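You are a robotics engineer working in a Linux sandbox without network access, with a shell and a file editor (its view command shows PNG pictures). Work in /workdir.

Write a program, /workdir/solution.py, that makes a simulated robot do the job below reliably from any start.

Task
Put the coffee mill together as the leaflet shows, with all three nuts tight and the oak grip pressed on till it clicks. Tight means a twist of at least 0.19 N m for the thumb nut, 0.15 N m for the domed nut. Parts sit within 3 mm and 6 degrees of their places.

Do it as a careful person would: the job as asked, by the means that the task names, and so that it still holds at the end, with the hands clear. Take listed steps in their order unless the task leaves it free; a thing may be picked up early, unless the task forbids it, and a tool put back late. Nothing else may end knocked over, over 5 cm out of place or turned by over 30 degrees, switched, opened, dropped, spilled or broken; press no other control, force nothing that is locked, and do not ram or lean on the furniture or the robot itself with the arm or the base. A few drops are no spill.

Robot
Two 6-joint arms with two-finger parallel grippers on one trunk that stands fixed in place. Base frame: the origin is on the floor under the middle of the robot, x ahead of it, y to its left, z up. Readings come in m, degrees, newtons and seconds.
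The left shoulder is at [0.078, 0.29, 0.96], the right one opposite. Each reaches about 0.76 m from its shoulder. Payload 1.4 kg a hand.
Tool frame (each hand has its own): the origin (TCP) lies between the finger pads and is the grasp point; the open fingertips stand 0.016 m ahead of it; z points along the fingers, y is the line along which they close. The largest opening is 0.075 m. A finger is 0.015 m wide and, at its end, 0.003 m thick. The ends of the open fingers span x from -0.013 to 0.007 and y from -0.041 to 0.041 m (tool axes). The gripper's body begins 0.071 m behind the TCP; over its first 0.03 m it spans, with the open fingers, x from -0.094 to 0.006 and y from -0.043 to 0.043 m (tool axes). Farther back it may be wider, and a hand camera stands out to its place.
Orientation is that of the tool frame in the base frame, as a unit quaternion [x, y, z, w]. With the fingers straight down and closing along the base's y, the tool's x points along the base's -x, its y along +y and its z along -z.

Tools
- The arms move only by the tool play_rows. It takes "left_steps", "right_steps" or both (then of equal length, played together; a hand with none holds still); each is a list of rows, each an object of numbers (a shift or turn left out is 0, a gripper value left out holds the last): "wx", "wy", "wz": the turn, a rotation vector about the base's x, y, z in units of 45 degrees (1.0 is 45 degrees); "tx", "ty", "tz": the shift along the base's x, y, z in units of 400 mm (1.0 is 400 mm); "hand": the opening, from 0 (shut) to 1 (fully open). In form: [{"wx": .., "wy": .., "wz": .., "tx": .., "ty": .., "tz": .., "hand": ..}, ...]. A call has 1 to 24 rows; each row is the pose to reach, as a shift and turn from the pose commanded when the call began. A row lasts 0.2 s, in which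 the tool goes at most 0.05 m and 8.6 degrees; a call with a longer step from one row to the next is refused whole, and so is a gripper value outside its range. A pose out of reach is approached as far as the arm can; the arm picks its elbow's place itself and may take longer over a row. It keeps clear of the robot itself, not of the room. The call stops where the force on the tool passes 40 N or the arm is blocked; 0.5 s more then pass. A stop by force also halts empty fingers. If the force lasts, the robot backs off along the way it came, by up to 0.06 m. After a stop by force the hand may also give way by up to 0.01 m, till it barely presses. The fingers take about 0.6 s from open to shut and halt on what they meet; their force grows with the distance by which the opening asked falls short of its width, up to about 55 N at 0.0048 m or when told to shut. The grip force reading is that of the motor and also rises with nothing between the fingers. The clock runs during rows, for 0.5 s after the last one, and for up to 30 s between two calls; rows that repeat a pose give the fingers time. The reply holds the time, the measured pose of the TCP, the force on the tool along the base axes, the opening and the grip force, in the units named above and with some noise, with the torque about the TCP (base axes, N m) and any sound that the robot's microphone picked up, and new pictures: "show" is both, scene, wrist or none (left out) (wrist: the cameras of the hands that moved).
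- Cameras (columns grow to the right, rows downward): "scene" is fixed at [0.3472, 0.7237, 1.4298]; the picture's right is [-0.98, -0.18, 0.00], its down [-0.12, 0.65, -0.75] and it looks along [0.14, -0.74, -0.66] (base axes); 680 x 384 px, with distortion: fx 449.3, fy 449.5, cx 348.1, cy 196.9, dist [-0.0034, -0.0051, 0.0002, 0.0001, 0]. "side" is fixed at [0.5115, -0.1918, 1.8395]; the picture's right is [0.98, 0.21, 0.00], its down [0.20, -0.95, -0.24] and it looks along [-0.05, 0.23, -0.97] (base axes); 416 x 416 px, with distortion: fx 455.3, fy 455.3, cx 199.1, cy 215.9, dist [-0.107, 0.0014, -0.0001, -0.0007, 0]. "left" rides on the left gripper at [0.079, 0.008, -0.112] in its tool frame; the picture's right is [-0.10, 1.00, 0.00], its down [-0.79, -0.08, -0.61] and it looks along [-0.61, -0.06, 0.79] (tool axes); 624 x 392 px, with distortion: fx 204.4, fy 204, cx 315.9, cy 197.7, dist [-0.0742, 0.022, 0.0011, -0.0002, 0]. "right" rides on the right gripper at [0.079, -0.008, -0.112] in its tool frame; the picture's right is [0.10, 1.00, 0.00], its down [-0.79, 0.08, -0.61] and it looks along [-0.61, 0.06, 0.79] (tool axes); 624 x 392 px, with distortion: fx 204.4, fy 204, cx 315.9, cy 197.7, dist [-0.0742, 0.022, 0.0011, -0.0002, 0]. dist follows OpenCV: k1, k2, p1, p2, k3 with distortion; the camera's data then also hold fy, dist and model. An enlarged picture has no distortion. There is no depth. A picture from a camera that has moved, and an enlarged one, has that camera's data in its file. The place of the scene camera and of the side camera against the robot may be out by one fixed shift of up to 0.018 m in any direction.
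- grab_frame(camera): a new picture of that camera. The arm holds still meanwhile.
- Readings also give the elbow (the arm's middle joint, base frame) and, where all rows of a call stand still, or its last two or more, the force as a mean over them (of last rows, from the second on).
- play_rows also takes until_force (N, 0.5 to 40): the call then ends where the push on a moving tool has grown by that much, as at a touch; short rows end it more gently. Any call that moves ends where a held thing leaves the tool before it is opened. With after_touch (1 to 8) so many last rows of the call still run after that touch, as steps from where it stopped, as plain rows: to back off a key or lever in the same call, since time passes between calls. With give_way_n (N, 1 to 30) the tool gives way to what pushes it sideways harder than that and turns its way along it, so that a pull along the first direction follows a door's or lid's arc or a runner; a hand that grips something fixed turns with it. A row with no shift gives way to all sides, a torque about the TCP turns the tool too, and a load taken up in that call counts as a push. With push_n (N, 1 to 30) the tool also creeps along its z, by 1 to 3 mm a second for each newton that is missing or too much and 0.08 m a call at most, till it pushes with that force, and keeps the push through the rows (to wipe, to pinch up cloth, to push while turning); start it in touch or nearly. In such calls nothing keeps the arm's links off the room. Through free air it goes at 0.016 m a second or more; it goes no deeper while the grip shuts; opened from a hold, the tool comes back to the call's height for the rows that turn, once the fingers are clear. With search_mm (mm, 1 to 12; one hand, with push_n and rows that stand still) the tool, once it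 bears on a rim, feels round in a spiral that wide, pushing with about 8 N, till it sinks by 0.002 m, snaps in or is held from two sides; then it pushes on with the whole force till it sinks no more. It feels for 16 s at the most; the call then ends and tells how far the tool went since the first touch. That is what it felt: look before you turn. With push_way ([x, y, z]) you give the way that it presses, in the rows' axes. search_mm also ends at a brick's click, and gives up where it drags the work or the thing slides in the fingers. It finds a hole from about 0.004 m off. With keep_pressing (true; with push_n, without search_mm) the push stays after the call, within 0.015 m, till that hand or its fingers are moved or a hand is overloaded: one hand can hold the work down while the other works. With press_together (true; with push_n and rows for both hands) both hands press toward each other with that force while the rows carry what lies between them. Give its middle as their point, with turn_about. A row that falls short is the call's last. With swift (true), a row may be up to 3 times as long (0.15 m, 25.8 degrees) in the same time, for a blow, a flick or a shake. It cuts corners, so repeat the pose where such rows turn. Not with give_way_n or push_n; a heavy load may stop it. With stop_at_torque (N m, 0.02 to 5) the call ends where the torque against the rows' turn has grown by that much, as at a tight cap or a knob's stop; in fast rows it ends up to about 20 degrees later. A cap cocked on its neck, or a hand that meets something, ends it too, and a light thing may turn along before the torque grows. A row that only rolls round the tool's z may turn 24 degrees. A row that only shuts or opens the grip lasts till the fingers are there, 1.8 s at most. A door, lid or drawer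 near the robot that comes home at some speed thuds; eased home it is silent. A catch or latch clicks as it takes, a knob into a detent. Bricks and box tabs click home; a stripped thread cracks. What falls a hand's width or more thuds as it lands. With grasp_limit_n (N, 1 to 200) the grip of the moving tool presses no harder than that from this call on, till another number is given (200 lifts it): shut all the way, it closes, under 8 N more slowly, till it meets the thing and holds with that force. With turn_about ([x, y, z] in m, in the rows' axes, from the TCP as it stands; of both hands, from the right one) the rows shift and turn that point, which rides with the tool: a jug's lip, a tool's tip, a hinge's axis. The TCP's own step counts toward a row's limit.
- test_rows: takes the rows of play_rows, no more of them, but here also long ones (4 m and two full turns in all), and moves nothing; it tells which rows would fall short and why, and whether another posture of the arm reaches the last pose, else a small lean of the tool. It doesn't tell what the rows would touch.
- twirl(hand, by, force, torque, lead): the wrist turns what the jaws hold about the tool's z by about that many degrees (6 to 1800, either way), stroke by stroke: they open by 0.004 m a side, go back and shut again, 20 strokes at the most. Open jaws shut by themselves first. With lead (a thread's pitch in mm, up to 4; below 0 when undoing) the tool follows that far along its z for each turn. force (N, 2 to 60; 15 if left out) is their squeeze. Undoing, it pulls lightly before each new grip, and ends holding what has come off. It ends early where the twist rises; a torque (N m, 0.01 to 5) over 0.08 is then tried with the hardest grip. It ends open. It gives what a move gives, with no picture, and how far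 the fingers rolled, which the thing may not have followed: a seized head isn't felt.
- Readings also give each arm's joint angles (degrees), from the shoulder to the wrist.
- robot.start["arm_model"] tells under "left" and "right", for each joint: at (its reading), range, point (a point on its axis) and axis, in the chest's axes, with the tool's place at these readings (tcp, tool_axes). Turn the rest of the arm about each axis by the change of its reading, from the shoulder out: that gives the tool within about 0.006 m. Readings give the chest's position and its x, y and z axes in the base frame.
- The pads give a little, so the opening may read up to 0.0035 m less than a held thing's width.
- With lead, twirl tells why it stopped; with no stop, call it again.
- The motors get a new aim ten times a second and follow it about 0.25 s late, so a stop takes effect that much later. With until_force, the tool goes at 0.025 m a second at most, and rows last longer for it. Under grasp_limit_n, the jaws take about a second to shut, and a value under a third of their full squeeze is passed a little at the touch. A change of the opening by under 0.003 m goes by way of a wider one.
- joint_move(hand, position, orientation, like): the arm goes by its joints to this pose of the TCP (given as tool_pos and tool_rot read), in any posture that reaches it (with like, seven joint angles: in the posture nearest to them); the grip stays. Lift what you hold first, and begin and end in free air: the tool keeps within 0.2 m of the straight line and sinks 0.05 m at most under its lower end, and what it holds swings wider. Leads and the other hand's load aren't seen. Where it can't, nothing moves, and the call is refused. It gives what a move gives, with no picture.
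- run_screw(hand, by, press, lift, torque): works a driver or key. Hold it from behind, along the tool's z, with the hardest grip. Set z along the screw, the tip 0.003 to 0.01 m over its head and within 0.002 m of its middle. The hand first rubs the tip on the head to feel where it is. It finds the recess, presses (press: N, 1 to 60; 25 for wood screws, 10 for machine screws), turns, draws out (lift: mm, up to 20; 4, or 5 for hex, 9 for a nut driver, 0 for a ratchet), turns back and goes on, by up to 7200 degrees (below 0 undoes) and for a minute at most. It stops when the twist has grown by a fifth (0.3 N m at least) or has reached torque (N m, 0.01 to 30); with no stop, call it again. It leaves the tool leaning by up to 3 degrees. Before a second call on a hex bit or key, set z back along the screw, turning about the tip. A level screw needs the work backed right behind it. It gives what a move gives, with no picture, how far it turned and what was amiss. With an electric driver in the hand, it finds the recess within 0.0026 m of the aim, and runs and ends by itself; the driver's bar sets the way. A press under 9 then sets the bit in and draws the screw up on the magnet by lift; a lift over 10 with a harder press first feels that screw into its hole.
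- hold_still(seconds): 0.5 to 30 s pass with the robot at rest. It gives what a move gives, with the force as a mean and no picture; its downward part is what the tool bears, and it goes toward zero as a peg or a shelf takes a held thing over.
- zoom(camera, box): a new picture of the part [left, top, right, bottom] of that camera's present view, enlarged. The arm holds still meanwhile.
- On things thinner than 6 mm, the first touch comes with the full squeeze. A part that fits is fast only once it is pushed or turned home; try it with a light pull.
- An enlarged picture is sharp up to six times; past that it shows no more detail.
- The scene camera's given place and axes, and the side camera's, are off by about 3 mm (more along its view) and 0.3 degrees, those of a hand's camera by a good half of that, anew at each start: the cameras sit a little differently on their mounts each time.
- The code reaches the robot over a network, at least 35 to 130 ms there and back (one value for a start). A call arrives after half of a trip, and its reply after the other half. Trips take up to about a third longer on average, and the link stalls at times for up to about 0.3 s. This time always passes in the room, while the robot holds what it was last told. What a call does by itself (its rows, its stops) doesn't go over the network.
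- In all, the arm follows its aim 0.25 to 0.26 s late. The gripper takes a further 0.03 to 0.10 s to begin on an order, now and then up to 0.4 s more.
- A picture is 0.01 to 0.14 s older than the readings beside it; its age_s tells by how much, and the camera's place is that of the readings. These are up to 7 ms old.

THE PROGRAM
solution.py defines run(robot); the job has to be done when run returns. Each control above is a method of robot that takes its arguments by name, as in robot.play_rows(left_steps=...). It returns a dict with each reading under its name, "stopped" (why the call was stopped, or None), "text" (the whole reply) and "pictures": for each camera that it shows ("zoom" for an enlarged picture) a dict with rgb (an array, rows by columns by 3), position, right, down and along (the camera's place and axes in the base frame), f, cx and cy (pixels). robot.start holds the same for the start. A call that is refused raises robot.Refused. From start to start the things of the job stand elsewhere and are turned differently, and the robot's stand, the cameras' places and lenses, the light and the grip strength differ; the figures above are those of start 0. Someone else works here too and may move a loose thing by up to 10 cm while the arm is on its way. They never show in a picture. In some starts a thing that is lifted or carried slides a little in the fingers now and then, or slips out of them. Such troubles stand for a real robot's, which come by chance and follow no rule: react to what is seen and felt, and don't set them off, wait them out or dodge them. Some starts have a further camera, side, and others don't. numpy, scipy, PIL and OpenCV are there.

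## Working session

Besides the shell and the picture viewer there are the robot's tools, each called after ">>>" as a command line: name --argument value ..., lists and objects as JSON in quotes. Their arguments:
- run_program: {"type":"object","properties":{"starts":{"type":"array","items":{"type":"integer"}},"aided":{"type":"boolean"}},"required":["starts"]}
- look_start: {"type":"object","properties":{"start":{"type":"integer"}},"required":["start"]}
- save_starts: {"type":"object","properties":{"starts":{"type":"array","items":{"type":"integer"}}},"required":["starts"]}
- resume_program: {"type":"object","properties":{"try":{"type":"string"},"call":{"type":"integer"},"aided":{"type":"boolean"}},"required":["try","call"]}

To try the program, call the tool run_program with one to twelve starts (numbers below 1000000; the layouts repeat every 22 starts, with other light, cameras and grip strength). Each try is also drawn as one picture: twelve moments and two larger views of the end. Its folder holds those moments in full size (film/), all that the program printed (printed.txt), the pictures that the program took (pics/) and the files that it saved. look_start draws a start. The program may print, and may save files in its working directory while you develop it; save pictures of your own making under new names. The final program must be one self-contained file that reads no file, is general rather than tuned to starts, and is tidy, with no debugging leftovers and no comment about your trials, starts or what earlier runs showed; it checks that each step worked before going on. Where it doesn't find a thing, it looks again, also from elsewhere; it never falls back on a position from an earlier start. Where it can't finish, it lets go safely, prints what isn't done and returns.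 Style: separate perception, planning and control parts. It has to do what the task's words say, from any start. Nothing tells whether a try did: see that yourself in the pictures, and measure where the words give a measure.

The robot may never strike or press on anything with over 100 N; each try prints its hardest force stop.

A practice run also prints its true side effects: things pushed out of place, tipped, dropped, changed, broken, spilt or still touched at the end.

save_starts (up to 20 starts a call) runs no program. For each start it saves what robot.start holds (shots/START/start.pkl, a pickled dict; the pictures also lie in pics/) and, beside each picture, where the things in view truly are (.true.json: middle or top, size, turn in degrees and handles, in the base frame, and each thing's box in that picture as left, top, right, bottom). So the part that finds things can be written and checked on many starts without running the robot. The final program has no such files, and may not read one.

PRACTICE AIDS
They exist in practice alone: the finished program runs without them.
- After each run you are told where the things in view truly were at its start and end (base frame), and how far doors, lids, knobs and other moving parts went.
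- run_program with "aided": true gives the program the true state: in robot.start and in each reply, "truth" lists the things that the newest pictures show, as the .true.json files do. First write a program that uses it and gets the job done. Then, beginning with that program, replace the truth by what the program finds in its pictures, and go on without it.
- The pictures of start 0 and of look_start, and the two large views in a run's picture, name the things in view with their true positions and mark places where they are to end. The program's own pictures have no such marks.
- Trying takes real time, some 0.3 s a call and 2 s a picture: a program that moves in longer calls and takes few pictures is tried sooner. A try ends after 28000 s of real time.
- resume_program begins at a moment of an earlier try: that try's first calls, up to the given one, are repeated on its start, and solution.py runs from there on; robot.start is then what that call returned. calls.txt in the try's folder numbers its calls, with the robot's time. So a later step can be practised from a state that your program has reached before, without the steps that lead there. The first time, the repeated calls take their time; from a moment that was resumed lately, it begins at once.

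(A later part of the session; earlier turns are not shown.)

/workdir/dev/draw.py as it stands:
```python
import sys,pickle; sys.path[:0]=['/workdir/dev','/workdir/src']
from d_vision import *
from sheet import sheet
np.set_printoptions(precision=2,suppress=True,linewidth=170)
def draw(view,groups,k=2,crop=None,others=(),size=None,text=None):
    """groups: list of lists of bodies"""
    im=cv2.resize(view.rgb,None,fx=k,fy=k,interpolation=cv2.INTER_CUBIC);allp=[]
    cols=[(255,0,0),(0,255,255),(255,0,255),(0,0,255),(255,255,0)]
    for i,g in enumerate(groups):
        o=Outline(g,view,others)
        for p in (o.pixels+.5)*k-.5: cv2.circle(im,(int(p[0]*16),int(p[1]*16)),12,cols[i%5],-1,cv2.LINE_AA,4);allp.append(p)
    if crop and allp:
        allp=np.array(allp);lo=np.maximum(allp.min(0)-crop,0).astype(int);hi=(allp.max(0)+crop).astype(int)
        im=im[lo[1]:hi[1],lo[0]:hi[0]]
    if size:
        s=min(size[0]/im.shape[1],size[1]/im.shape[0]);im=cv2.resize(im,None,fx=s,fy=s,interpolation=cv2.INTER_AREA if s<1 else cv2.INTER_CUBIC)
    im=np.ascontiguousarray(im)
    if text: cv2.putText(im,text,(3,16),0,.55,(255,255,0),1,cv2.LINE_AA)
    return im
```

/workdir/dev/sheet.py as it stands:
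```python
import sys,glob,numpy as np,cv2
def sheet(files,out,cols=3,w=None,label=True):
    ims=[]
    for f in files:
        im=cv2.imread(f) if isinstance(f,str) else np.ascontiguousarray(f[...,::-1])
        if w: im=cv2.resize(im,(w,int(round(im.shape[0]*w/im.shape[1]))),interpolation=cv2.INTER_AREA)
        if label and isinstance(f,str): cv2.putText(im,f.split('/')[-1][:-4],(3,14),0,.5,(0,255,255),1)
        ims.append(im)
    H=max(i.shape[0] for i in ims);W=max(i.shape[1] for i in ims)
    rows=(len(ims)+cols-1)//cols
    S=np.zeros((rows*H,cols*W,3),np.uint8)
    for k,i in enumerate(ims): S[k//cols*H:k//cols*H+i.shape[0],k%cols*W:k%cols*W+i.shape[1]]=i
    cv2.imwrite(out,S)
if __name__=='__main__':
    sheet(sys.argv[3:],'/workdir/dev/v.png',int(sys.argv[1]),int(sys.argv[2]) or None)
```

```bash
cd /workdir; cat src/f_detect.py
```

```text
from e_calib import *


# ======================================================================================
# Perception: the table and what stands on it
# ======================================================================================

class Grid:
    """Square cells over a part of the table: rows run along x, columns along y."""

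    def __init__(self, low, high, cell):
        self.low, self.high, self.cell = np.array(low, float), np.array(high, float), cell
        self.shape = tuple(np.ceil((np.array(high) - low) / cell).astype(int))

    def index(self, points):
        cells = np.rint((points[..., :2] - self.low) / self.cell).astype(int)
        return np.clip(cells[..., 0], 0, self.shape[0] - 1), np.clip(cells[..., 1], 0, self.shape[1] - 1)

    def place(self, row, column):
        return self.low + self.cell * np.stack([row, column], -1)

    def paint(self, image, points, value):
        """Raise the image to the value over the convex hull of the points."""
        cells = np.stack(self.index(points), -1)
        (a, b), (c, d) = cells.min(0), cells.max(0) + 1
        mask = np.zeros((c - a, d - b), np.uint8)
        cv2.fillConvexPoly(mask, cv2.convexHull((cells - [a, b])[:, ::-1].astype(np.int32)), 1)
        np.maximum(image[a:c, b:d], value, out=image[a:c, b:d], where=mask > 0)

    def rectify(self, view, image, height):
        """An image of the view as it lies on the level plane at that height; zero outside of it."""
        K = np.array([[view.f, 0, view.centre[0]], [0, view.f, view.centre[1]], [0, 0, 1]])
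        H = K @ view.pose.R.T @ np.c_[[0, self.cell, 0], [self.cell, 0, 0], [*self.low, height] - view.pose.p]
        flat = cv2.warpPerspective(image, H, self.shape[::-1], flags=cv2.INTER_LINEAR | cv2.WARP_INVERSE_MAP)
        rows, columns = np.ogrid[:self.shape[0], :self.shape[1]]
        flat[H[2, 0] * columns + H[2, 1] * rows + H[2, 2] < 0.05] = 0
        return flat


FLOOR = Grid((0.0, -0.7), (1.0, 0.8), 2 * MM)
BENCH = Grid((0.1, -0.62), (0.88, 0.62), 1.5 * MM)


def disc(radius):
    return cv2.getStructuringElement(cv2.MORPH_ELLIPSE, (2 * radius + 1,) * 2)


def tint(rgb):
    """Colour without brightness, and brightness, as logarithms."""
    r, g, b = np.moveaxis(np.log(np.maximum(rgb, 0, dtype=np.float32) + 6), -1, 0)
    return np.stack([r - g, b - g, g], -1)


class Layers:
    """The mean of the edges that many views show, as they lie on level planes over a grid.

    An edge stays sharp only on the plane at its own height."""

    HEIGHTS = np.r_[0:60:4, LID] * MM

    def __init__(self, views, grid):
        self.grid = grid
        sums = np.zeros((len(self.HEIGHTS), *grid.shape, 3), np.float32)
        for view in views:
            self.add(view, sums)
        self.fields = {1: [layer[..., :2] / (layer[..., 2:] + 0.05) for layer in sums]}

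    def add(self, view, sums):
        grid, eye, drop = self.grid, view.pose.p[:2], view.pose.p[2] - TABLE
        rays = view.rays(view.size * np.array([*product((0, 0.5, 1), repeat=2)]))
        shown = eye + drop * rays[:, :2] / np.maximum(-rays[:, 2:], 0.5)
        low, high = np.maximum(shown.min(0), grid.low - 0.1), np.minimum(shown.max(0), grid.high + 0.1)
        if (high - low).min() < 0.03:
            return
        own = Grid(low, high, grid.cell)
        free = cv2.erode(own.rectify(view, free_mask(view), TABLE), disc(2), borderValue=0) == 255
        sharp = view.f * drop / (((own.place(*np.indices(own.shape)) - eye) ** 2).sum(-1) + drop ** 2)
        weight = (free * np.minimum(sharp / 700, 1) ** 2).astype(np.float32)[..., None]
        edges = np.dstack([edge_field(own.rectify(view, view.rgb, TABLE)) * weight, weight])
        for layer, height in zip(sums, self.HEIGHTS):
            k = drop / (drop - height)
            (a, c), (b, d) = grid.index(eye + (np.array([low, high]) - eye) / k)
            row, column = (eye + k * (grid.place(a, b) - eye) - low) / grid.cell
            if a < c and b < d:
                layer[a:c, b:d] += cv2.warpAffine(edges, np.array([[k, 0, column], [0, k, row]]), (d - b, c - a),
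                                                  flags=cv2.INTER_LINEAR | cv2.WARP_INVERSE_MAP)

    def coarse(self, k):
        if k not in self.fields:
            self.fields[k] = [cv2.GaussianBlur(field, (0, 0), 0.45 * k)[::k, ::k].copy() for field in self.fields[1]]
        return self.fields[k]

    def level_edges(self, body):
        """A body's level edges as seen from all round, and the plane that each lies on."""
        found = []
        for a in np.arange(7) * 2 * np.pi / 7:
            eye = 0.17 * heading(a) + 0.3 * UP
            rows = body.contour(eye)
            found.append(rows[(np.abs(rows[:, 5]) < 0.3) & ~body.shape.hides(body.pose.local(rows[:, :3]), body.pose.local(eye))])
        rows = np.concatenate(found)
        apart = np.abs(rows[:, 2:3] - self.HEIGHTS)
        near = apart.min(1) < 4 * MM
        return rows[near], apart.argmin(1)[near]

    def matches(self, body, turns, count):
        """The likeliest poses of a body, which is given at the origin and looks the same in so many turns."""
        rows, planes = self.level_edges(body)
        radius = np.linalg.norm(rows[:, :2], axis=1).max()
        k = 1 + int(radius / 0.04) * (turns < Kind.ROUND)
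        cell, fields = k * self.grid.cell, self.coarse(k)
        half = int(radius / cell) + 2
        steps = 1 if turns == Kind.ROUND else int(2 * np.pi / turns * radius / cell / 2) + 1
        best, yaws = np.zeros((2, *fields[0].shape[:2]), np.float32)
        for yaw in np.arange(steps) / steps * 2 * np.pi / turns:
            pixels = (rows[:, :3] @ rot_z(yaw).T)[:, 1::-1] / cell + half
            twice = 2 * (np.arctan2(rows[:, 4], rows[:, 3]) + yaw)
            values = np.c_[np.cos(twice), -np.sin(twice)] * rows[:, 6:] / rows[:, 6].sum()
            score = sum(cv2.matchTemplate(fields[i], splat(pixels[planes == i], values[planes == i], (2 * half,) * 2), cv2.TM_CCORR)
                        for i in np.unique(planes) if rows[planes == i, 6].sum() > 0.04 * rows[:, 6].sum())
            score = np.pad(score, half)
            yaws[score > best] = yaw
            np.maximum(best, score, out=best)
        peaks = np.argwhere((best == cv2.dilate(best, disc(5))) & (best > 0))
        peaks = peaks[np.argsort(-best[tuple(peaks.T)])[:count]]
        return [upright([*self.grid.place(k * row, k * column), TABLE], yaws[row, column]) @ body.pose for row, column in peaks]


def best_views(views, body, others, count):
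    """The views that show a body largest and least hidden, each from another place."""
    points = body.pose(body.shape.skin[::len(body.shape.skin) // 20 + 1])
    sizes = [view.scale(body.centre) * view.inside(view.project(points), 2).mean() ** 2 for view in views]
    worth = [(sizes[i] * views[i].sees(points, others).mean() ** 2, views[i]) for i in np.argsort(sizes)[-4 * count:] if sizes[i]]
    chosen = []
    for size, view in sorted(worth, key=lambda pair: -pair[0]):
        if size > 200 and all(norm(view.pose.p - other.pose.p) > 0.01 for other in chosen):
            chosen.append(view)
    return chosen[:count]


def colour_errors(colour):
    return np.array([0.055, 0.05, 0.22]) + abs(colour[1]) * np.array([0.08, 0.15, 0])


def off_colour(points, colour, views, bodies):
    """By how many usual errors the colour at some points differs from a tint. Hidden points tell nothing."""
    tints = []
    for view in views:
        x, y = np.rint(view.project(points[view.sees(points, bodies)])).astype(int).T
        tints.append(tint(view.rgb[y, x]))
    tints = np.concatenate(tints)
    return norm((np.median(tints, axis=0) - colour) / colour_errors(colour)) if len(tints) > 8 else 2.5


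def overlap(thing, other):
    """Whether two things would fill much of the same room."""
    small, large = sorted((thing, other), key=lambda thing: thing.shape.radius)
    points = large.pose.local(small.pose(small.shape.skin))
    corners = large.shape.corners
    within = ((points > corners.min(0) + 2 * MM) & (points < corners.max(0) - 2 * MM)).all(1)
    return within.mean() > 0.3 or norm(thing.centre - other.centre) < 8 * MM


def raise_heights(heights, bodies):
    for body in bodies:
        for solid in body.shape.solids:
            corners = body.pose(solid)
            FLOOR.paint(heights, corners, corners[:, 2].max())
    return heights


class Novelty:
    """What the views show of a kind's colour where neither the table nor a known thing accounts for it.

    In an image for each view such pixels count 1, and those of the bare table -1."""

    GRID = Grid(BENCH.low, BENCH.high, 4 * MM)
    ATTITUDES = (ON_HEAD, ON_EDGE, ON_EDGE.T, rot_x(np.pi / 2), rot_x(-np.pi / 2))

    def __init__(self, kind, views, known, top):
        self.kind, self.known = kind, known
        self.top = cv2.erode(top.astype(np.uint8), disc(4), borderValue=0) > 0
        self.images = {view: self.image(view) for view in views}
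        self.ground = cv2.erode(raise_heights(np.full(FLOOR.shape, TABLE, np.float32), known), disc(2))
        self.chance = np.random.default_rng(len(views))
        skin, bore = kind.shape.skin, np.linalg.norm(kind.shape.corners[:, :2], axis=1).min()
        self.skin = self.chance.permutation(skin[np.linalg.norm(skin[:, :2], axis=1) > bore - MM])[:70]

    def image(self, view):
        tints = tint(cv2.blur(view.rgb, (3, 3)))[..., :2]
        rays = view.rays(np.dstack(np.meshgrid(*map(np.arange, view.size))))
        free = ~silhouette(view, [CHEST, *view.riders], 4) & (rays[..., 2] < -0.45)
        over = free & self.top[FLOOR.index(view.pose.p + rays * (TABLE - view.pose.p[2]) / np.minimum(rays[..., 2:], -0.1))]
        covers = [silhouette(view, [thing], 3) for thing in self.known]
        shown = over & ~np.any(covers, axis=0)
        if shown.sum() < 3000:
            return np.zeros(free.shape, np.float32)
        bare, own = (np.linalg.norm(tints - colour[:2], axis=-1) for colour in (np.median(tints[shown], axis=0), COLOURS[self.kind]))
        usual = np.where(over, bare, 0)
        for thing, cover in zip(self.known, covers):
            usual[cover] = np.minimum(usual[cover], np.linalg.norm(tints[cover] - COLOURS[thing.kind][:2], axis=-1) / 3)
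        novel = cv2.morphologyEx((usual > own).astype(np.uint8), cv2.MORPH_OPEN, disc(1))
        return cv2.GaussianBlur(novel.astype(np.float32) - (free & (bare < np.minimum(own, 0.12))), (0, 0), 1.5)

    def seeds(self, count):
        """The middles of the spots on which most views agree."""
        grid, size = self.GRID, np.sort(np.ptp(self.kind.shape.corners, axis=0))
        levels, layers = TABLE + size[0] / 2 + np.array([0, 0.015, LID * MM]), []
        for level in levels:
            flats = np.array([grid.rectify(view, image, level) for view, image in self.images.items()])
            layer = np.maximum(flats.sum(0) / (np.abs(flats).sum(0) + 2), 0)
            layers.append(cv2.GaussianBlur(layer, (0, 0), size[1] / 3 / grid.cell))
        best = np.max(layers, axis=0) * self.top[FLOOR.index(grid.place(*np.indices(grid.shape)))]
        peaks = np.argwhere((best == cv2.dilate(best, disc(6))) & (best > max(0.04, 0.3 * best.max())))
        return [np.array([*grid.place(row, column), levels[np.argmax(layers, axis=0)[row, column]]])
                for row, column in peaks[np.argsort(-best[tuple(peaks.T)])[:count]]]

    def support(self, points, views):
        """The mean of what the views count at the points (along the last axis but one)."""
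        pixels = [view.project(points).astype(np.float32).reshape(-1, points.shape[-2], 2) for view in views]
        return np.mean([cv2.remap(self.images[view], xy, None, cv2.INTER_NEAREST).mean(1) for view, xy in zip(views, pixels)], axis=0)

    def evolve(self, seed, views, R, sway):
        """Let chance poses near an attitude, each lowered onto what lies beneath, strive for support. Returns the best."""
        shape, chance, count = self.kind.shape, self.chance, 200
        turns = Rotation.from_rotvec(np.outer(chance.uniform(0, 2 * np.pi, count), UP)) * Rotation.from_matrix(R)
        turns, places, worth = turns.as_matrix(), np.tile(seed, (count, 1)), np.full(count, -np.inf)
        for size in np.geomspace(1, 0.07, 40):
            turned = Rotation.from_rotvec(chance.normal(0, 0.3 * size, (count, 3)) * [sway, sway, 1]).as_matrix() @ turns
            moved = places * [1, 1, 0] + chance.normal(0, (0.004 + shape.radius / 5) * size, (count, 3)) * [1, 1, 0]
            points = (self.skin - shape.centre) @ turned.transpose(0, 2, 1) + moved[:, None]
            moved[:, 2] = (self.ground[FLOOR.index(points)] - points[..., 2]).max(1)
            new = self.support(points + moved[:, None] * UP, views) - 30 * np.maximum(np.linalg.norm((moved - seed)[:, :2], axis=1) - shape.radius, 0)
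            turns[new > worth], places[new > worth], worth = turned[new > worth], moved[new > worth], np.maximum(new, worth)
            order = np.argsort(worth)
            for values in (turns, places, worth):
                values[order[:20]] = values[order[-20:]]
        best = worth.argmax()
        return worth[best], Pose(places[best] - turns[best] @ shape.centre, turns[best])

    def poses(self):
        """Poses in which a thing of the kind may lie or lean at the likeliest spots."""
        kind, found, attitudes = self.kind, [], []
        for R in (*(rest.R for rest in kind.rests), *self.ATTITUDES):
            if all(R[2] @ like.R @ other[2] < 0.98 for other in attitudes for like in kind.likes):
                attitudes.append(R)
        for seed in self.seeds(3):
            views = best_views(list(self.images), Body(kind.shape, Pose(seed - kind.shape.centre)), self.known, 6)
            bests = [self.evolve(seed, views, R, sway) for R in attitudes for sway in (0, 1) if views]
            found += [pose for worth, pose in bests if worth > max(0.1, 0.55 * max(worth for worth, _ in bests))]
            log('   novel', seed, [(round(float(worth), 2), round(pose.tilt / DEG)) for worth, pose in bests])
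        return found

    def bears_out(self, thing):
        views = best_views(list(self.images), thing, self.known, 6)
        return float(self.support(thing.pose(self.skin), views)[0]) if views else 0.0


class Finder:
    """Finds parts in a set of views: the layers suggest places, the views themselves judge them.

    The doubt (mm) is that of the table's height as the views see it. Parts are expected on its top."""

    def __init__(self, views, grid, doubt, top):
        self.views, self.layers, self.doubt, self.top = views, Layers(views, grid), doubt, top

    def guesses(self, kind, known):
        standing, *fallen = kind.rests
        if kind is SPINDLE:
            poses = [rack.pose @ hole for rack in known if rack.kind is RACK for hole in RACK_HOLES]
        else:
            poses = self.layers.matches(Body(kind.shape, standing), Kind.ROUND if kind is RING else kind.turns, 3 if kind is BOX else 12)
        if kind.shape.radius < 0.025:
            poses += self.layers.matches(Body(kind.shape, standing.moved(0.012 * UP)), kind.turns, 5)
        for rest in fallen:
            poses += self.layers.matches(Body(kind.shape, rest), 1, 5)
        return poses

    def judge(self, thing, known, play=(1.5, 1.5, 4)):
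        """Fit a thing to the views, also in the turns that are easily mistaken. Returns how well it is borne out."""
        kind, shape = thing.kind, thing.shape
        near = [CHEST] + [other for other in known if norm(other.centre - thing.centre) < 0.25]
        views = best_views(self.views, thing, near, 10 if kind is BOX else 4)

        def colour_cost(pose):
            bodies = [Body(shape, pose), *near]
            cost = off_colour(pose(shape.skin[::len(shape.skin) // 150 + 1]), COLOURS[kind], views, bodies) ** 2
            return 0.015 * (cost + (off_colour(pose(FRONTS[kind]), BRASS, views, bodies) ** 2 if kind in FRONTS else 0))

        def rated(pose):
            cov = spread([3, 3, self.doubt], np.array(play), lever=pose.p - pose(shape.centre))
            fit = Fit([Body(shape, pose)], cov, near).refine(views, 5 + int(min(play)) // 2, 3 + int(min(play)) // 4)
            return fit.merit - colour_cost(fit.pose), fit.pose

        if not views or colour_cost(thing.pose) > 0.5 + 0.5 * (kind in FRONTS):
            return 0.0
        merit, thing.pose = rated(thing.pose)
        if merit > 0.4 or kind in FRONTS:
            middle = Pose(shape.centre * (kind is CRANK))
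            turns = {BOX: (0, 90, 180, 270), RING: range(0, 180, 12), CRANK: (0, 180)}.get(kind, ())
            merit, thing.pose = max([(merit, thing.pose)] + [
                rated(thing.pose @ middle @ upright((0, 0, 0), a * DEG) @ middle.inv()) for a in turns], key=lambda pair: pair[0])
        if kind is SPINDLE and thing.pose.tilt < 20 * DEG:
            return merit + 0.2
        around = np.array([thing.centre + (shape.radius + 0.012) * heading(a) for a in np.arange(0, 360, 15) * DEG])
        return merit - 0.4 * max(0.0, 0.7 - self.top[FLOOR.index(around)].mean())

    def candidates(self, kind, known):
        things = [Thing(kind, pose) for pose in self.guesses(kind, known)]
        things = [thing for thing in things if not any(overlap(thing, other) for other in known)]
        for thing in things:
            thing.merit = self.judge(thing, known)
        return things

    def trust(self, thing):
        return thing.merit

    def find(self, kinds, known):
        """A thing for each entry of the kinds, as far as they are found. They compete for their places."""
        things = [thing for kind in dict.fromkeys(kinds) for thing in self.candidates(kind, known)]
        self.all = things
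        things = [thing for thing in things if thing.merit > (0.3 if thing.shape.radius > 0.04 else 0.5)]
        places, worth, claims = [], np.zeros((len(kinds), len(things))), {}
        for thing in sorted(things, key=lambda thing: -thing.merit):
            place = next((k for k, first in enumerate(places) if overlap(thing, first)), len(places))
            if place == len(places):
                places.append(thing)
            for slot, kind in enumerate(kinds):
                if kind is thing.kind and not worth[slot, place]:
                    worth[slot, place], claims[slot, place] = self.trust(thing), thing
        return [claims[pair] for pair in zip(*linear_sum_assignment(-worth ** 2)) if pair in claims]

    def find_all(self, kinds, known=()):
        """The same, from the large kinds to the small ones, which then know what hides them."""
        found = []
        for group in ((BOX,), (DRAWER, RACK, HOPPER), (BRIDGE, CRANK, SPINDLE), (RING, WHEEL, GRIP, NUT, COLLAR, DOME, SPRING, SPACER)):
            found += self.find([kind for kind in kinds if kind in group], [*known, *found])
        return found


class Seeker(Finder):
    """Finds parts that have gone astray in a known scene: however they lie, or in their seats."""

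    def __init__(self, views, grid, scene):
        super().__init__(views, grid, 2, scene.top)
        self.scene = scene

    def candidates(self, kind, known):
        things = super().candidates(kind, known)
        if kind in (BOX, RACK):
            return things
        novelty = Novelty(kind, self.views, known, self.top)
        for pose in novelty.poses():
            things.append(Thing(kind, pose))
            self.judge(things[-1], known, (6, 6, 6))
            things[-1].merit = self.judge(things[-1], known) - 0.04 * (kind.unrest(things[-1].pose) > 8 * DEG)
        for thing in things:
            if thing.merit > 0.2:
                thing.novel = novelty.bears_out(thing)
                thing.merit += 0.3 * min(novelty.bears_out(thing) - 0.4, 0.3)
        for pose in self.scene.vacancies(kind):
            things.append(Thing(kind, pose))
            things[-1].merit = self.judge(things[-1], known) - 0.08
        return things

    def trust(self, thing):
        return thing.merit * 0.8 ** self.scene.doubts(thing)


def table_top(views, things):
    """The cells of the floor grid on which the table's bare top shows, or a known thing stands."""
    seen, bare = np.zeros((2, *FLOOR.shape), np.float32)
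    among = np.zeros(FLOOR.shape, np.uint8)
    FLOOR.paint(among, np.array([thing.pose.p for thing in things]), 1)
    for view in views:
        hidden = (FLOOR.rectify(view, free_mask(view), TABLE) < 255).astype(np.uint8)
        for thing in things:
            rays = thing.pose(thing.shape.corners) - view.pose.p
            FLOOR.paint(hidden, view.pose.p + rays * (TABLE - view.pose.p[2]) / rays[:, 2:], 1)
        free = cv2.dilate(hidden, disc(2)) == 0
        if among[free].sum() > 2000:
            colour = tint(FLOOR.rectify(view, cv2.blur(view.rgb, (3, 3)), TABLE))
            seen += free
            bare += free & (np.abs(colour - np.median(colour[free & (among > 0)], axis=0)) < [0.11, 0.11, 0.7]).all(-1)
    top = ((bare > 0.45 * seen) | (among > seen)).astype(np.uint8)
    for thing in things:
        FLOOR.paint(top, thing.pose(thing.shape.corners), 1)
    return cv2.morphologyEx(cv2.morphologyEx(top, cv2.MORPH_CLOSE, disc(5)), cv2.MORPH_OPEN, disc(8)) > 0


def strange_heights(spots, things):
    """The heights of the chest, and of whatever else the spots show above the table."""
    heights = np.full(FLOOR.shape, TABLE, np.float32)
    spots = spots[(spots[:, 2] > TABLE + 0.015) & (spots[:, 0] > 0.3) & (spots[:, :2] < [0.99, 0.79]).all(1)]
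    for thing in things:
        corners, local = thing.shape.corners, thing.pose.local(spots)
        spots = spots[((local < corners.min(0) - 0.02) | (local > corners.max(0) + 0.02)).any(1)]
    for spot in spots:
        near = spots[np.linalg.norm(spots - spot, axis=1) < 0.04]
        if len(near) > 2:
            FLOOR.paint(heights, near, np.median(near[:, 2]))
    heights = cv2.dilate(heights, disc(4))
    FLOOR.paint(heights, CHEST.shape.corners, CHEST.shape.corners[:, 2].max())
    return heights


class Scene:
    """What is known of the table: its things, and which of them have their seats in the mill so far."""

    def __init__(self, things, top, strange):
        self.things, self.top, self.strange = [], top, strange
        self.seated, self.forgotten = {}, []
        self.adopt(things)
        self.box = self.first(BOX)

    @property
    def mill(self):
        return [self.box, *self.seated.values()]

    def first(self, kind):
        return next(thing for thing in self.things if thing.kind is kind)

    def loose(self, kind=None):
        mill = self.mill
        return [thing for thing in self.things if thing not in mill and kind in (None, thing.kind)]

    def without(self, *things):
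        return [thing for thing in self.things if thing not in things]

    def forget(self, thing):
        self.things = self.without(thing)
        self.seated = {seat: part for seat, part in self.seated.items() if part is not thing}
        self.forgotten.append(thing)

    def doubts(self, thing):
        """How often such a thing was looked for in vain at its place."""
        return sum(other.kind is thing.kind and norm(other.centre - thing.centre) < 0.008 for other in self.forgotten)

    def vacancies(self, kind):
        """The poses in which a part of this kind would rest in the next empty seat."""
        seat = next((seat for seat in SEATS if seat not in self.seated), SEATS[-1])
        turns = range(4 if kind is CRANK else 1) if seat.kind is kind else ()
        return [self.box.pose @ upright([*seat.pose.p[:2], seat.rest], k * np.pi / 2) for k in turns]

    def missing(self):
        """A kind for each part whose place is not known."""
        return [kind for kind in KINDS for _ in range(kind.count - sum(thing.kind is kind for thing in self.things))]

    def adopt(self, found):
        """Take in things that were found; of too many of a kind, the least sure ones go."""
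        for thing in found:
            thing.pose = self.resting(thing)
        ranked = sorted(self.things + found, key=lambda thing: -thing.merit)
        self.things = [thing for kind in KINDS for thing in [other for other in ranked if other.kind is kind][:kind.count]]

    @staticmethod
    def resting(thing):
        """The pose of a thing at rest: on the table, on what it was seen to stand on, or leaning as it was seen."""
        lowest = thing.pose(thing.shape.corners)[:, 2].min()
        if thing.kind is SPINDLE and thing.pose.tilt < 20 * DEG and lowest < TABLE + 0.02:
            return thing.kind.settled(thing.pose, TABLE + RACK_HOLES[0].p[2])
        if thing.kind.unrest(thing.pose) > np.clip(3 * MM / thing.shape.radius, 3 * DEG, 8 * DEG):
            return thing.pose.moved(max(TABLE - lowest, 0) * UP)
        return thing.kind.settled(thing.pose, lowest if lowest > TABLE + 7 * MM else TABLE)

    def move_mill(self, pose):
        change = pose @ self.box.pose.inv()
        for thing in self.mill:
            thing.pose = pose if thing is self.box else change @ thing.pose
```

```bash
cd /workdir; cat dev/s1.py; cat dev/rig.py; cat dev/dd.sh; cat dev/dry.py
```

```text
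from rig import *
from draw import draw
from sheet import sheet
import glob
def load(f):
    vs,kinds,known,grid=unpickle(f)
    return [View(cv2.imdecode(j,1),f_,c,p,r) for j,f_,c,p,r in vs],kinds,known,grid
def top_of(f):
    return unpickle(sorted(glob.glob(os.path.dirname(f)+'/state_*.pkl'))[0]).scene.top
class Stub:
    def __init__(s,top): s.top=top
    doubts=lambda s,t:0
    vacancies=lambda s,k:[]
if __name__=='__main__':
  fs=[]
  for f in sys.argv[1:]:
    f='/workdir/runs/'+f;views,kinds,known,grid=load(f);t=time.process_time()
    F=Seeker(views,grid,Stub(top_of(f)));found=F.find_all(kinds,known)
    print(f[14:],len(views),[k.name for k in kinds],[(t.kind.name,t.centre,round(t.merit,2),round(getattr(t,'novel',0),2),round(t.pose.tilt/DEG)) for t in found],'cpu %.1f'%(time.process_time()-t))
    for t in found:
        for v in best_views(views,t,known,2):
            h=int(max(t.shape.radius*1.4,.035)*v.scale(t.centre))
            im=draw(v,[[t]],1,others=known,text='')[...,::-1];x,y=v.project(t.centre).astype(int)
            im=cv2.resize(np.pad(im,((h,h),(h,h),(0,0)))[y:y+2*h,x:x+2*h],(260,260),interpolation=cv2.INTER_CUBIC);cv2.putText(im,'%s %.2f'%(f[23:-4].replace('search_',''),t.merit),(3,14),0,.5,(0,255,255),1)
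            fs.append(f'/tmp/s{len(fs)}.png');cv2.imwrite(fs[-1],im)
  if fs: sheet(fs,'/workdir/dev/v.png',6,260,False)
"""runs the job with debug hooks, checkpoints and (optionally) truth for the first detection"""
import sys;sys.path[:0]=['/workdir/dev','/workdir/src']
import dbg,builtins,os,pickle,time,traceback
from j_job import *
import truth
from load import true_bodies
class Counted:
    def __init__(s,robot,n=0): s.r=robot;s.n=n;s.start=robot.start;s.Refused=robot.Refused;dbg.S.robot=s
    def __getattr__(s,k):
        f=getattr(s.r,k)
        def call(**kw):
            if time.time()-T0>LIMIT[1]: log('WALL');raise KeyboardInterrupt
            s.n+=1;r=f(**kw)
            if k=='play_rows':
                with open('plays.pkl','ab') as o: pickle.dump((s.n,kw,{a:b for a,b in r.items() if a!='pictures'}),o)
            return r
        return call
REG={k:v for k,v in globals().items() if isinstance(v,(Shape,Kind))};REG.update({f'F{k}':v for k,v in FINGERS.items()});REG.update({'shape '+k.name:k.shape for k in KINDS})
REG.update({f'seat{i}':s for i,s in enumerate(SEATS)})
REG['chest']=CHEST.shape;Shape.limbs=();Shape.wires=np.zeros((0,7))
IDS={id(v):k for k,v in REG.items()}
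class P(pickle.Pickler):
    def persistent_id(s,o):
        return 'robot' if isinstance(o,Counted) else IDS.get(id(o))
def checkpoint(job):
    n=dbg.S.robot.n
    with open(f'state_{n}.pkl','wb') as f: P(f).dump(job)
    done=18-len(job.steps);log('CHECKPOINT',n,'done',done,'cpu %.0f wall %.0f'%(time.process_time(),time.time()-T0))
    SAME.append(done)
    if done>=STOP[0] or SAME.count(done)>LIMIT[0]: raise KeyboardInterrupt
STOP=[99];SAME=[];LIMIT=[6,80*60];T0=time.time()
builtins.checkpoint=checkpoint
def unpickle(path,robot=None):
    class U(pickle.Unpickler):
        def persistent_load(s,k): return robot if k=='robot' else REG[k]
    return U(open(path,'rb')).load()
def restore(robot,folder,n): return unpickle(f'/workdir/runs/{folder}/state_{n}.pkl',Counted(robot,n))
def keep_survey(shots):
    raw=[(c.arm.side,q,[(v.rgb,v.f,v.centre) for v in vs]) for c,q,vs in shots]
    pickle.dump(dict(start=dbg.S.robot.start,raw=raw),open('survey.pkl','wb'))
def true_things(shots):
    keep_survey(shots)
    B=true_bodies(truth.things(int(os.getcwd().split('start')[-1])))
    s=[b for b in B if b.kind is SPINDLE][0]
    return B+[Thing(RACK,upright([*s.pose.p[:2],TABLE],s.pose.yaw)@Pose([.05,0,0]))]
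def compare(things):
    B=true_bodies(truth.things(int(os.getcwd().split('start')[-1])));bad=[]
    for b in B:
        t=min([t for t in things if t.kind is b.kind],key=lambda t:norm(t.centre-b.centre),default=None)
        if t is None or norm(t.centre-b.centre)>.01 or (b.kind.turns<3 and abs(wrap(t.pose.yaw-b.pose.yaw,2*np.pi/b.kind.turns))>.1): bad.append((b.kind.name,t and t.centre,b.centre))
    log('FOUND',len(things),'min merit',min(t.merit for t in things),'BAD',bad)
builtins.compare=compare
def keep_views(views,kinds,known,grid):
    with open(f'search_{dbg.S.robot.n}.pkl','wb') as f: P(f).dump(([(cv2.imencode('.jpg',v.rgb,[1,97])[1],v.f,v.centre,v.pose,v.riders) for v in views],kinds,known,grid))
builtins.keep_views=keep_views
builtins.true_things=true_things;builtins.keep_survey=keep_survey
def go(robot,resume=None,stop=99,then=None):
    job=restore(robot,*resume) if resume else Job(Counted(robot));STOP[0]=stop
    try:
        (then or Job.run)(job)
    except KeyboardInterrupt: pass
    except Exception:
        t=traceback.format_exc();log(t);print(t.strip().split("\n")[-1])
def replay(run,n):
    """(view, fit) of a traced look"""
    import glob
    d=glob.glob(f'/workdir/runs/{run}*')[0];out=[]
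    for f in sorted(glob.glob(f'{d}/t/{n:04d}_*.pkl'),key=os.path.getmtime):
        png,f_,c,pose,riders,fit=unpickle(f);rgb=cv2.imdecode(png,1)
        out.append((View(rgb,f_,c,pose,riders),fit))
    return out
#!/bin/bash
# dry runs on two cores
cd /workdir/dev; a=();b=();i=0;for n in "$@"; do if ((i++%2)); then b+=($n); else a+=($n); fi; done
python dry.py ${a[@]} > /tmp/a.txt 2>&1 & python dry.py ${b[@]} > /tmp/b.txt 2>&1; wait; cat /tmp/a.txt /tmp/b.txt | grep -v "^HOVER\|^MOVE\|^BRACE" | sed 's/ 0.74\]/]/g' | cut -c1-170
"""planner dry run with an ideal robot"""
from rig import *
import j_job,i_skills
class Fake:
    Refused=RuntimeError
    def __init__(s,start):
        s.start=start;s.K={k:Kinematics(k,start) for k in SIDES};s.q={k:s.K[k].joints(start) for k in SIDES};s.t=0;s.open={k:.075 for k in SIDES};s.width=0
    def play_rows(s,**kw):
        side='left' if 'left_steps' in kw else 'right';K=s.K[side];o=K.forward(s.q[side]);rows=kw[side+'_steps']
        r=rows[-1];P_=o.nudged(np.array([r[k] for k in('tx','ty','tz','wx','wy','wz')])*np.repeat([.4,45*DEG],3))
        s.q[side]=K.inverse(P_);s.t+=.2*len(rows)+.6
        if 'hand' in r: s.open[side]=max(r['hand']*.075,s.width-.001 if 'grasp_limit_n' in kw else 0)
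        return {'t':s.t,'stopped':None,'text':'',side+'_opening':s.open[side],side+'_force':[0,0,0],side+'_ft_torque':[0,0,.3],'q':s.q[side]}
Arm.FRICTION=np.zeros(6)+1e-6
_j=Kinematics.joints;Kinematics.joints=lambda s,r:r['q'] if 'q' in r else _j(s,r)
def sight(s,arm,bodies,cov,margin,view=None):
    f=Fit(bodies,cov);f.quality=.8;return f
Worker.sight=sight;Worker.watch_crank=lambda s,a,w=0:0;Worker.watch_pin=lambda s,a:SEATS[-1].pose.p;Worker.press=lambda s,a:0;Worker.sight_twice=lambda s,arm,thing,cov:(s.planner.lookout(s.idle(arm),arm)[0],sight(s,arm,[thing],cov,0))[1];Arm.look=lambda s,*a,**k:None
Job.ATTEMPTS=1;Worker.watch_square=lambda s,a:0;i_skills.off_colour=lambda *a:0
Worker.watch_mill=lambda s,*a:None;Worker.watch=lambda s,*a:None
Worker.watch_nut=lambda s,arm,nut:setattr(nut,'pose',nut.pose.moved(-3*MM*UP*(s.height(nut)>(.198 if nut.kind is DOME else .144))))
_c=Worker.close_on
def close_on(s,move):
    move.arm.robot.width=move.grasp.width;return _c(s,move)
Worker.close_on=close_on
builtins.status=lambda *a:None;builtins.checkpoint=lambda j:None
builtins.log=lambda *a:dbg.log(*a) if not str(a[0]).startswith(' ') else None
def setup(n):
    job=Job(Fake(truth.start(n)));B=true_bodies(truth.things(n));s=[b for b in B if b.kind is SPINDLE][0];B+=[Thing(RACK,upright([*s.pose.p[:2],TABLE],s.pose.yaw)@Pose([.05,0,0]))]
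    f=f'/workdir/maps/{n}.pkl'
    if os.path.exists(f): top,strange=pickle.load(open(f,'rb'))
    else:
        top=np.zeros(FLOOR.shape,np.uint8);FLOOR.paint(top,np.concatenate([b.pose(b.shape.corners) for b in B]),1);top=cv2.dilate(top,disc(10))>0;strange=strange_heights(np.zeros((0,3)),B)
    job.scene=Scene(B,top,strange);job.worker=Worker(job.arms,job.scene);job.planner=job.worker.planner;del job.steps[0]
    return job
if __name__=='__main__':
    for n in map(int,sys.argv[1:]):
        print('== layout',n);job=setup(n);t=time.process_time()
        try:
            job.run()
            if job.steps: P(open(f'/tmp/dry{n}.pkl','wb')).dump(job.scene)
        except Exception: print(traceback.format_exc()[-700:])
        print('cpu %.0f sim %.0f'%(time.process_time()-t,job.arms[0].robot.t))
```

```bash
cd /workdir; cat src/j_job.py
```

```text
from i_skills import *


# ======================================================================================
# Control: looking over the table
# ======================================================================================

class Surveyor:
    """Takes the hand cameras over the table to calibrate them and to find the parts."""

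    STATIONS = np.array([(-10, 4, 88, 80, 0, 0), (-15, 30, 62, 82, -8, 60), (5, 38, 52, 82, 10, 95), (15, 28, 56, 76, 0, 0),
                         (28, 34, 60, 84, 0, -90), (45, 22, 72, 54, 5, 10), (50, 32, 62, 84, -5, 0), (62, 28, 62, 82, 12, -65),
                         (52, 4, 88, 82, -10, -30), (25, 0, 97, 70, 15, 40)])
    ELSEWHERE = np.array([-8, 4, -9, -5, 0, 15])
    HALVES = ([32, 50, 312, 226], [312, 50, 592, 226])

    def __init__(self, arms):
        self.arms, self.shots = arms, []

    def pictures(self, arm):
        return [arm.look()] + [arm.zoom(half) for half in self.HALVES]

    def survey(self):
        """A first scene. Each further call adds pictures from elsewhere."""
        stations = self.STATIONS + self.ELSEWHERE * bool(self.shots)
        for arm in self.arms:
            arm.play([arm.station(PARK)], Arm.WIDEST)
        for arm in self.arms:
            for station in stations:
                arm.play([arm.station(station)])
                self.shots.append((arm.calibration, arm.q, self.pictures(arm)))
            arm.play([arm.station(PARK)])
        keep_survey(self.shots)
        adjustment = Adjustment(self.shots)
        views = [view for _, _, group in self.shots for view in group]
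        things = Finder(views, BENCH, 5, np.ones(FLOOR.shape)).find_all([BOX, DRAWER, HOPPER, BRIDGE, CRANK, WHEEL, COLLAR, NUT, NUT])
        for thing in things:
            thing.pose = thing.kind.settled(thing.pose)
        adjustment.level(things)
        things = Finder(views, BENCH, 1.5, table_top(adjustment.views, things)).find_all(KIT)
        compare(things)
        if not any(thing.kind is BOX for thing in things):
            raise Trouble("the box is not to be seen")
        self.shots = []
        return Scene(things, table_top(adjustment.views, things), strange_heights(adjustment.places[adjustment.sure], things))

    def outlooks(self, worker, way):
        """Arms and joints at which the hand is clear above the mill, those with the best view of a way first."""
        points = np.array([[*place[:2], TABLE + 0.01] + 0.02 * k * heading(2.4 * k)
                           for k in range(6) for place in np.linspace(way[0], way[-1], 4)])
        options = []
        for arm, station in product(self.arms, [*self.STATIONS, *self.STATIONS + self.ELSEWHERE]):
            q = lifted(arm, arm.station(station), TABLE + 0.26, hand_skin(75))[-1]
            view = View(arm.lens["rgb"], arm.lens["f"], (arm.lens["cx"], arm.lens["cy"]), arm.calibration.camera(q),
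                        gripper(arm.calibration.tool(q), Arm.WIDEST))
            sharp = view.inside(view.project(points), 50).mean()
            options.append(((1 + sharp) * view.sees(points, worker.scene.things).mean() / norm(view.pose.p - points.mean(0)), arm, q))
        return [(arm, q) for _, arm, q in sorted(options, key=lambda option: -option[0])]

    def search(self, worker, kinds, known, way, rounds=3):
        """Look for parts along a way, then from ever more outlooks over ever more of the table."""
        scene, outlooks, views, found = worker.scene, self.outlooks(worker, way), [], []
        low, high = np.min(way, axis=0)[:2], np.max(way, axis=0)[:2]
        for first, last, reach in ((0, 4, 0.15), (4, 9, 0.3), (9, 24, 1))[:rounds]:
            for arm, q in sorted(outlooks[first:last], key=lambda outlook: (outlook[0].side, outlook[1][0])):
                worker.park(worker.idle(arm))
                worker.travel(arm, q, Arm.WIDEST, least=0.24)
                views += self.pictures(arm)
            grid = Grid(np.clip(low - reach, BENCH.low, BENCH.high - 0.2), np.clip(high + reach, BENCH.low + 0.2, BENCH.high), BENCH.cell)
            seeker = Seeker(views, grid, scene)
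            found = max(seeker.find_all(kinds, known), found, key=lambda things: sum(map(seeker.trust, things)))
            log('SEARCH', [kind.name for kind in kinds], np.array(way)[:, :2].ravel(), last, [(t.kind.name, t.centre, round(float(t.merit), 2), round(t.pose.tilt / DEG)) for t in found])
            keep_views(views, kinds, known, grid)
            if sum(seeker.trust(thing) > (0.47 if thing.shape.radius > 0.04 else 0.58) for thing in found) == len(kinds):
                break
        return found


# ======================================================================================
# The job
# ======================================================================================

class Job:
    """The steps of the leaflet. Each can be begun anew after a trouble, from what is then known."""

    ATTEMPTS = 16

    def __init__(self, robot):
        self.arms = [Arm(robot, side) for side in SIDES]
        self.surveyor = Surveyor(self.arms)
        self.scene = self.worker = self.planner = None
        self.steps = [("find the parts", self.survey), ("make room for the work", self.make_room),
                      *((f"fit the {seat.kind.name}", partial(self.assemble, seat)) for seat in SEATS),
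                      ("take the hands clear", self.withdraw)]

    def survey(self):
        self.scene = self.surveyor.survey()
        self.worker = Worker(self.arms, self.scene)
        self.planner = self.worker.planner

    def search(self, kinds, way, rounds=3):
        self.scene.adopt(self.surveyor.search(self.worker, kinds, self.scene.things, way, rounds))

    def shift(self, thing, reserved=0, depth=2):
        """Bring a part to a handier place, or else something that hinders that. Returns whether anything was moved."""
        planner, relief = self.planner, self.planner.relief(thing)
        fixed = [other for other in planner.fixed() if other is not thing]
        bare = Relief(self.scene, fixed)

        def perform(move):
            if move.arm:
                self.worker.shift(move)
            return bool(move.arm)

        def make_way(move):
            cells = planner.trace(move) if move.arm and depth else np.zeros_like(planner.reserved)
            return any(self.shift(other, cells | reserved, depth - 1) for other in planner.in_the_way(cells) if other not in (thing, *fixed))

        return (perform(planner.shifting(thing, relief, reserved)) or make_way(cheapest(planner.takings(thing, bare)))
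                or perform(planner.raking(thing, relief)) or make_way(planner.raking(thing, bare)))

    def clear(self, cells):
        for _ in range(20):
            things = [thing for thing in self.planner.in_the_way(cells) if thing not in self.planner.fixed()
                      and (thing.kind is not DRAWER or thing in self.planner.in_the_way(cells & Planner.TAKEN))]
            if not things:
                return
            if not any(self.shift(thing, cells) for thing in things):
                break
        raise Trouble("the box's way cannot be cleared")

    def gather(self):
        """Fetch, as far as that can be done now, the parts that will be out of reach when their turn comes."""
        for thing in self.scene.loose():
            for _ in range(6 * (thing not in self.planner.fixed())):
                if cheapest(self.planner.takings(thing, self.planner.later(thing, False))).cost < 3.5 or not self.shift(thing):
                    break

    def make_room(self):
        """Slide the box to where both arms can work on it."""
        planner, box = self.planner, self.scene.box
        plan = planner.work_place()
        if plan.cost == NEVER:
            raise Trouble("there is no place where the arms can work on the box")
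        log('work place', plan.cost, plan.arm and plan.arm.side, plan.end.p, plan.end.yaw / DEG, 'from', box.pose.p, box.pose.yaw / DEG)
        planner.site, planner.reserved = plan.end, planner.swept(plan.end)
        self.clear(planner.reserved | (planner.trace(plan) if plan.arm else 0))
        self.gather()
        behind = [box.pose.p + [0.08, 0, 0]]
        if plan.arm:
            self.worker.drag(planner.dragging(plan.end, self.scene.loose()))
            if planner.workable(box.pose) == NEVER:
                raise Trouble("the box has not come to its place")
        planner.site, planner.reserved = None, planner.swept(box.pose)
        doubtful = self.scene.missing() + [thing.kind for thing in self.scene.loose() if thing.shape.radius < 0.04 and thing.merit < 0.7]
        if doubtful:
            self.search(doubtful, behind, 1)

    def fit(self, seat):
        """Bring a part into its seat."""
        scene, worker = self.scene, self.worker
        for _ in range(12):
            if seat in scene.seated:
                return
            if not scene.loose(seat.kind):
                self.search([seat.kind], [scene.box.pose.p])
            if not scene.loose(seat.kind):
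                raise Trouble(f"the {seat.kind.name} is nowhere to be seen")
            for thing, pose in product(scene.loose(seat.kind), scene.vacancies(seat.kind)):
                if min(norm(pose.step_to(like) * [1, 1, 0.4, 0.02, 0.02, 0.02]) for like in thing.kind.alike(thing.pose)) < 3 * MM:
                    scene.seated[seat] = thing
                    return
            move, seats = self.planner.next_move(seat)
            if not move.arm:
                if not any(self.shift(thing) for thing in scene.loose(seat.kind)):
                    break
            elif not seats:
                worker.shift(move)
            else:
                log('MOVE', seat.kind.name, move.cost, move.arm.side, move.start.p, 'lean', np.arccos(-(move.end @ move.grasp.tool).R[2, 2]) / DEG)
                worker.take(move)
                worker.slide_drawer(move) if seat.kind is DRAWER else worker.insert(move, seat)
        raise Trouble(f"the {seat.kind.name} is out of reach")

    def assemble(self, seat):
        scene, worker = self.scene, self.worker
        if seat.kind in (DRAWER, SPACER) and seat not in scene.seated:
            self.gather()
        if seat.kind is DRAWER and seat not in scene.seated:
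            self.clear(self.planner.reserved & Planner.LANE)
        if seat.kind is GRIP and seat not in scene.seated:
            worker.set_crank(4 * DEG)
        self.fit(seat)
        arm = min(self.arms, key=lambda arm: norm(arm.tool.p - scene.seated[seat].centre))
        if seat.kind is DRAWER:
            worker.push_drawer(scene.seated[seat])
            self.planner.reserved[:] = 0
        elif seat.kind is COLLAR:
            worker.watch_square(arm)
        elif seat.kind is GRIP:
            worker.set_crank(0.9 * DEG)
        elif seat.twist:
            checkpoint(self)
            worker.screw(scene.seated[seat], seat)

    def withdraw(self):
        for arm in sorted(self.arms, key=lambda arm: -arm.tool.p[2]):
            self.worker.park(arm)

    def recover(self, trouble):
        """Empty the hands, and find again what was lost."""
        scene, worker = self.scene, self.worker
        lost = trouble.thing if isinstance(trouble, Lost) else None
        if lost and lost is not scene.box:
            scene.forget(lost)
        for arm in self.arms:
            worker.free_hand(arm)
        if lost is scene.box:
            for box in self.surveyor.search(worker, [BOX], scene.loose(RACK), trouble.way, 2):
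                scene.move_mill(BOX.settled(box.pose))
        elif lost:
            self.search([lost.kind], trouble.way)

    def persist(self, step):
        """Try a step till it works. Returns the last trouble if it never does."""
        trouble = None
        for _ in range(self.ATTEMPTS):
            try:
                if trouble and self.scene:
                    self.recover(trouble)
                return step()
            except FAULTS as error:
                trouble = error
                log('TROUBLE', error, '' if isinstance(error, Trouble) else __import__('traceback').format_exc())
                checkpoint(self)
        return trouble

    def give_up(self):
        """Leave nothing in the hands, and the hands clear as far as they can get."""
        for arm in self.arms if self.worker else ():
            for action in (self.worker.free_hand, self.worker.lower, self.worker.park):
                with suppress(*FAULTS):
                    action(arm)

    def run(self):
        while self.steps:
            trouble = self.persist(self.steps[0][1])
            if trouble:
                self.give_up()
                print(f"Stopped, as {trouble}. Not done: {', '.join(name for name, _ in self.steps)}.")
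                return
            del self.steps[0]
            checkpoint(self)
        print("The mill is put together.")


def run(robot):
    Job(robot).run()
```

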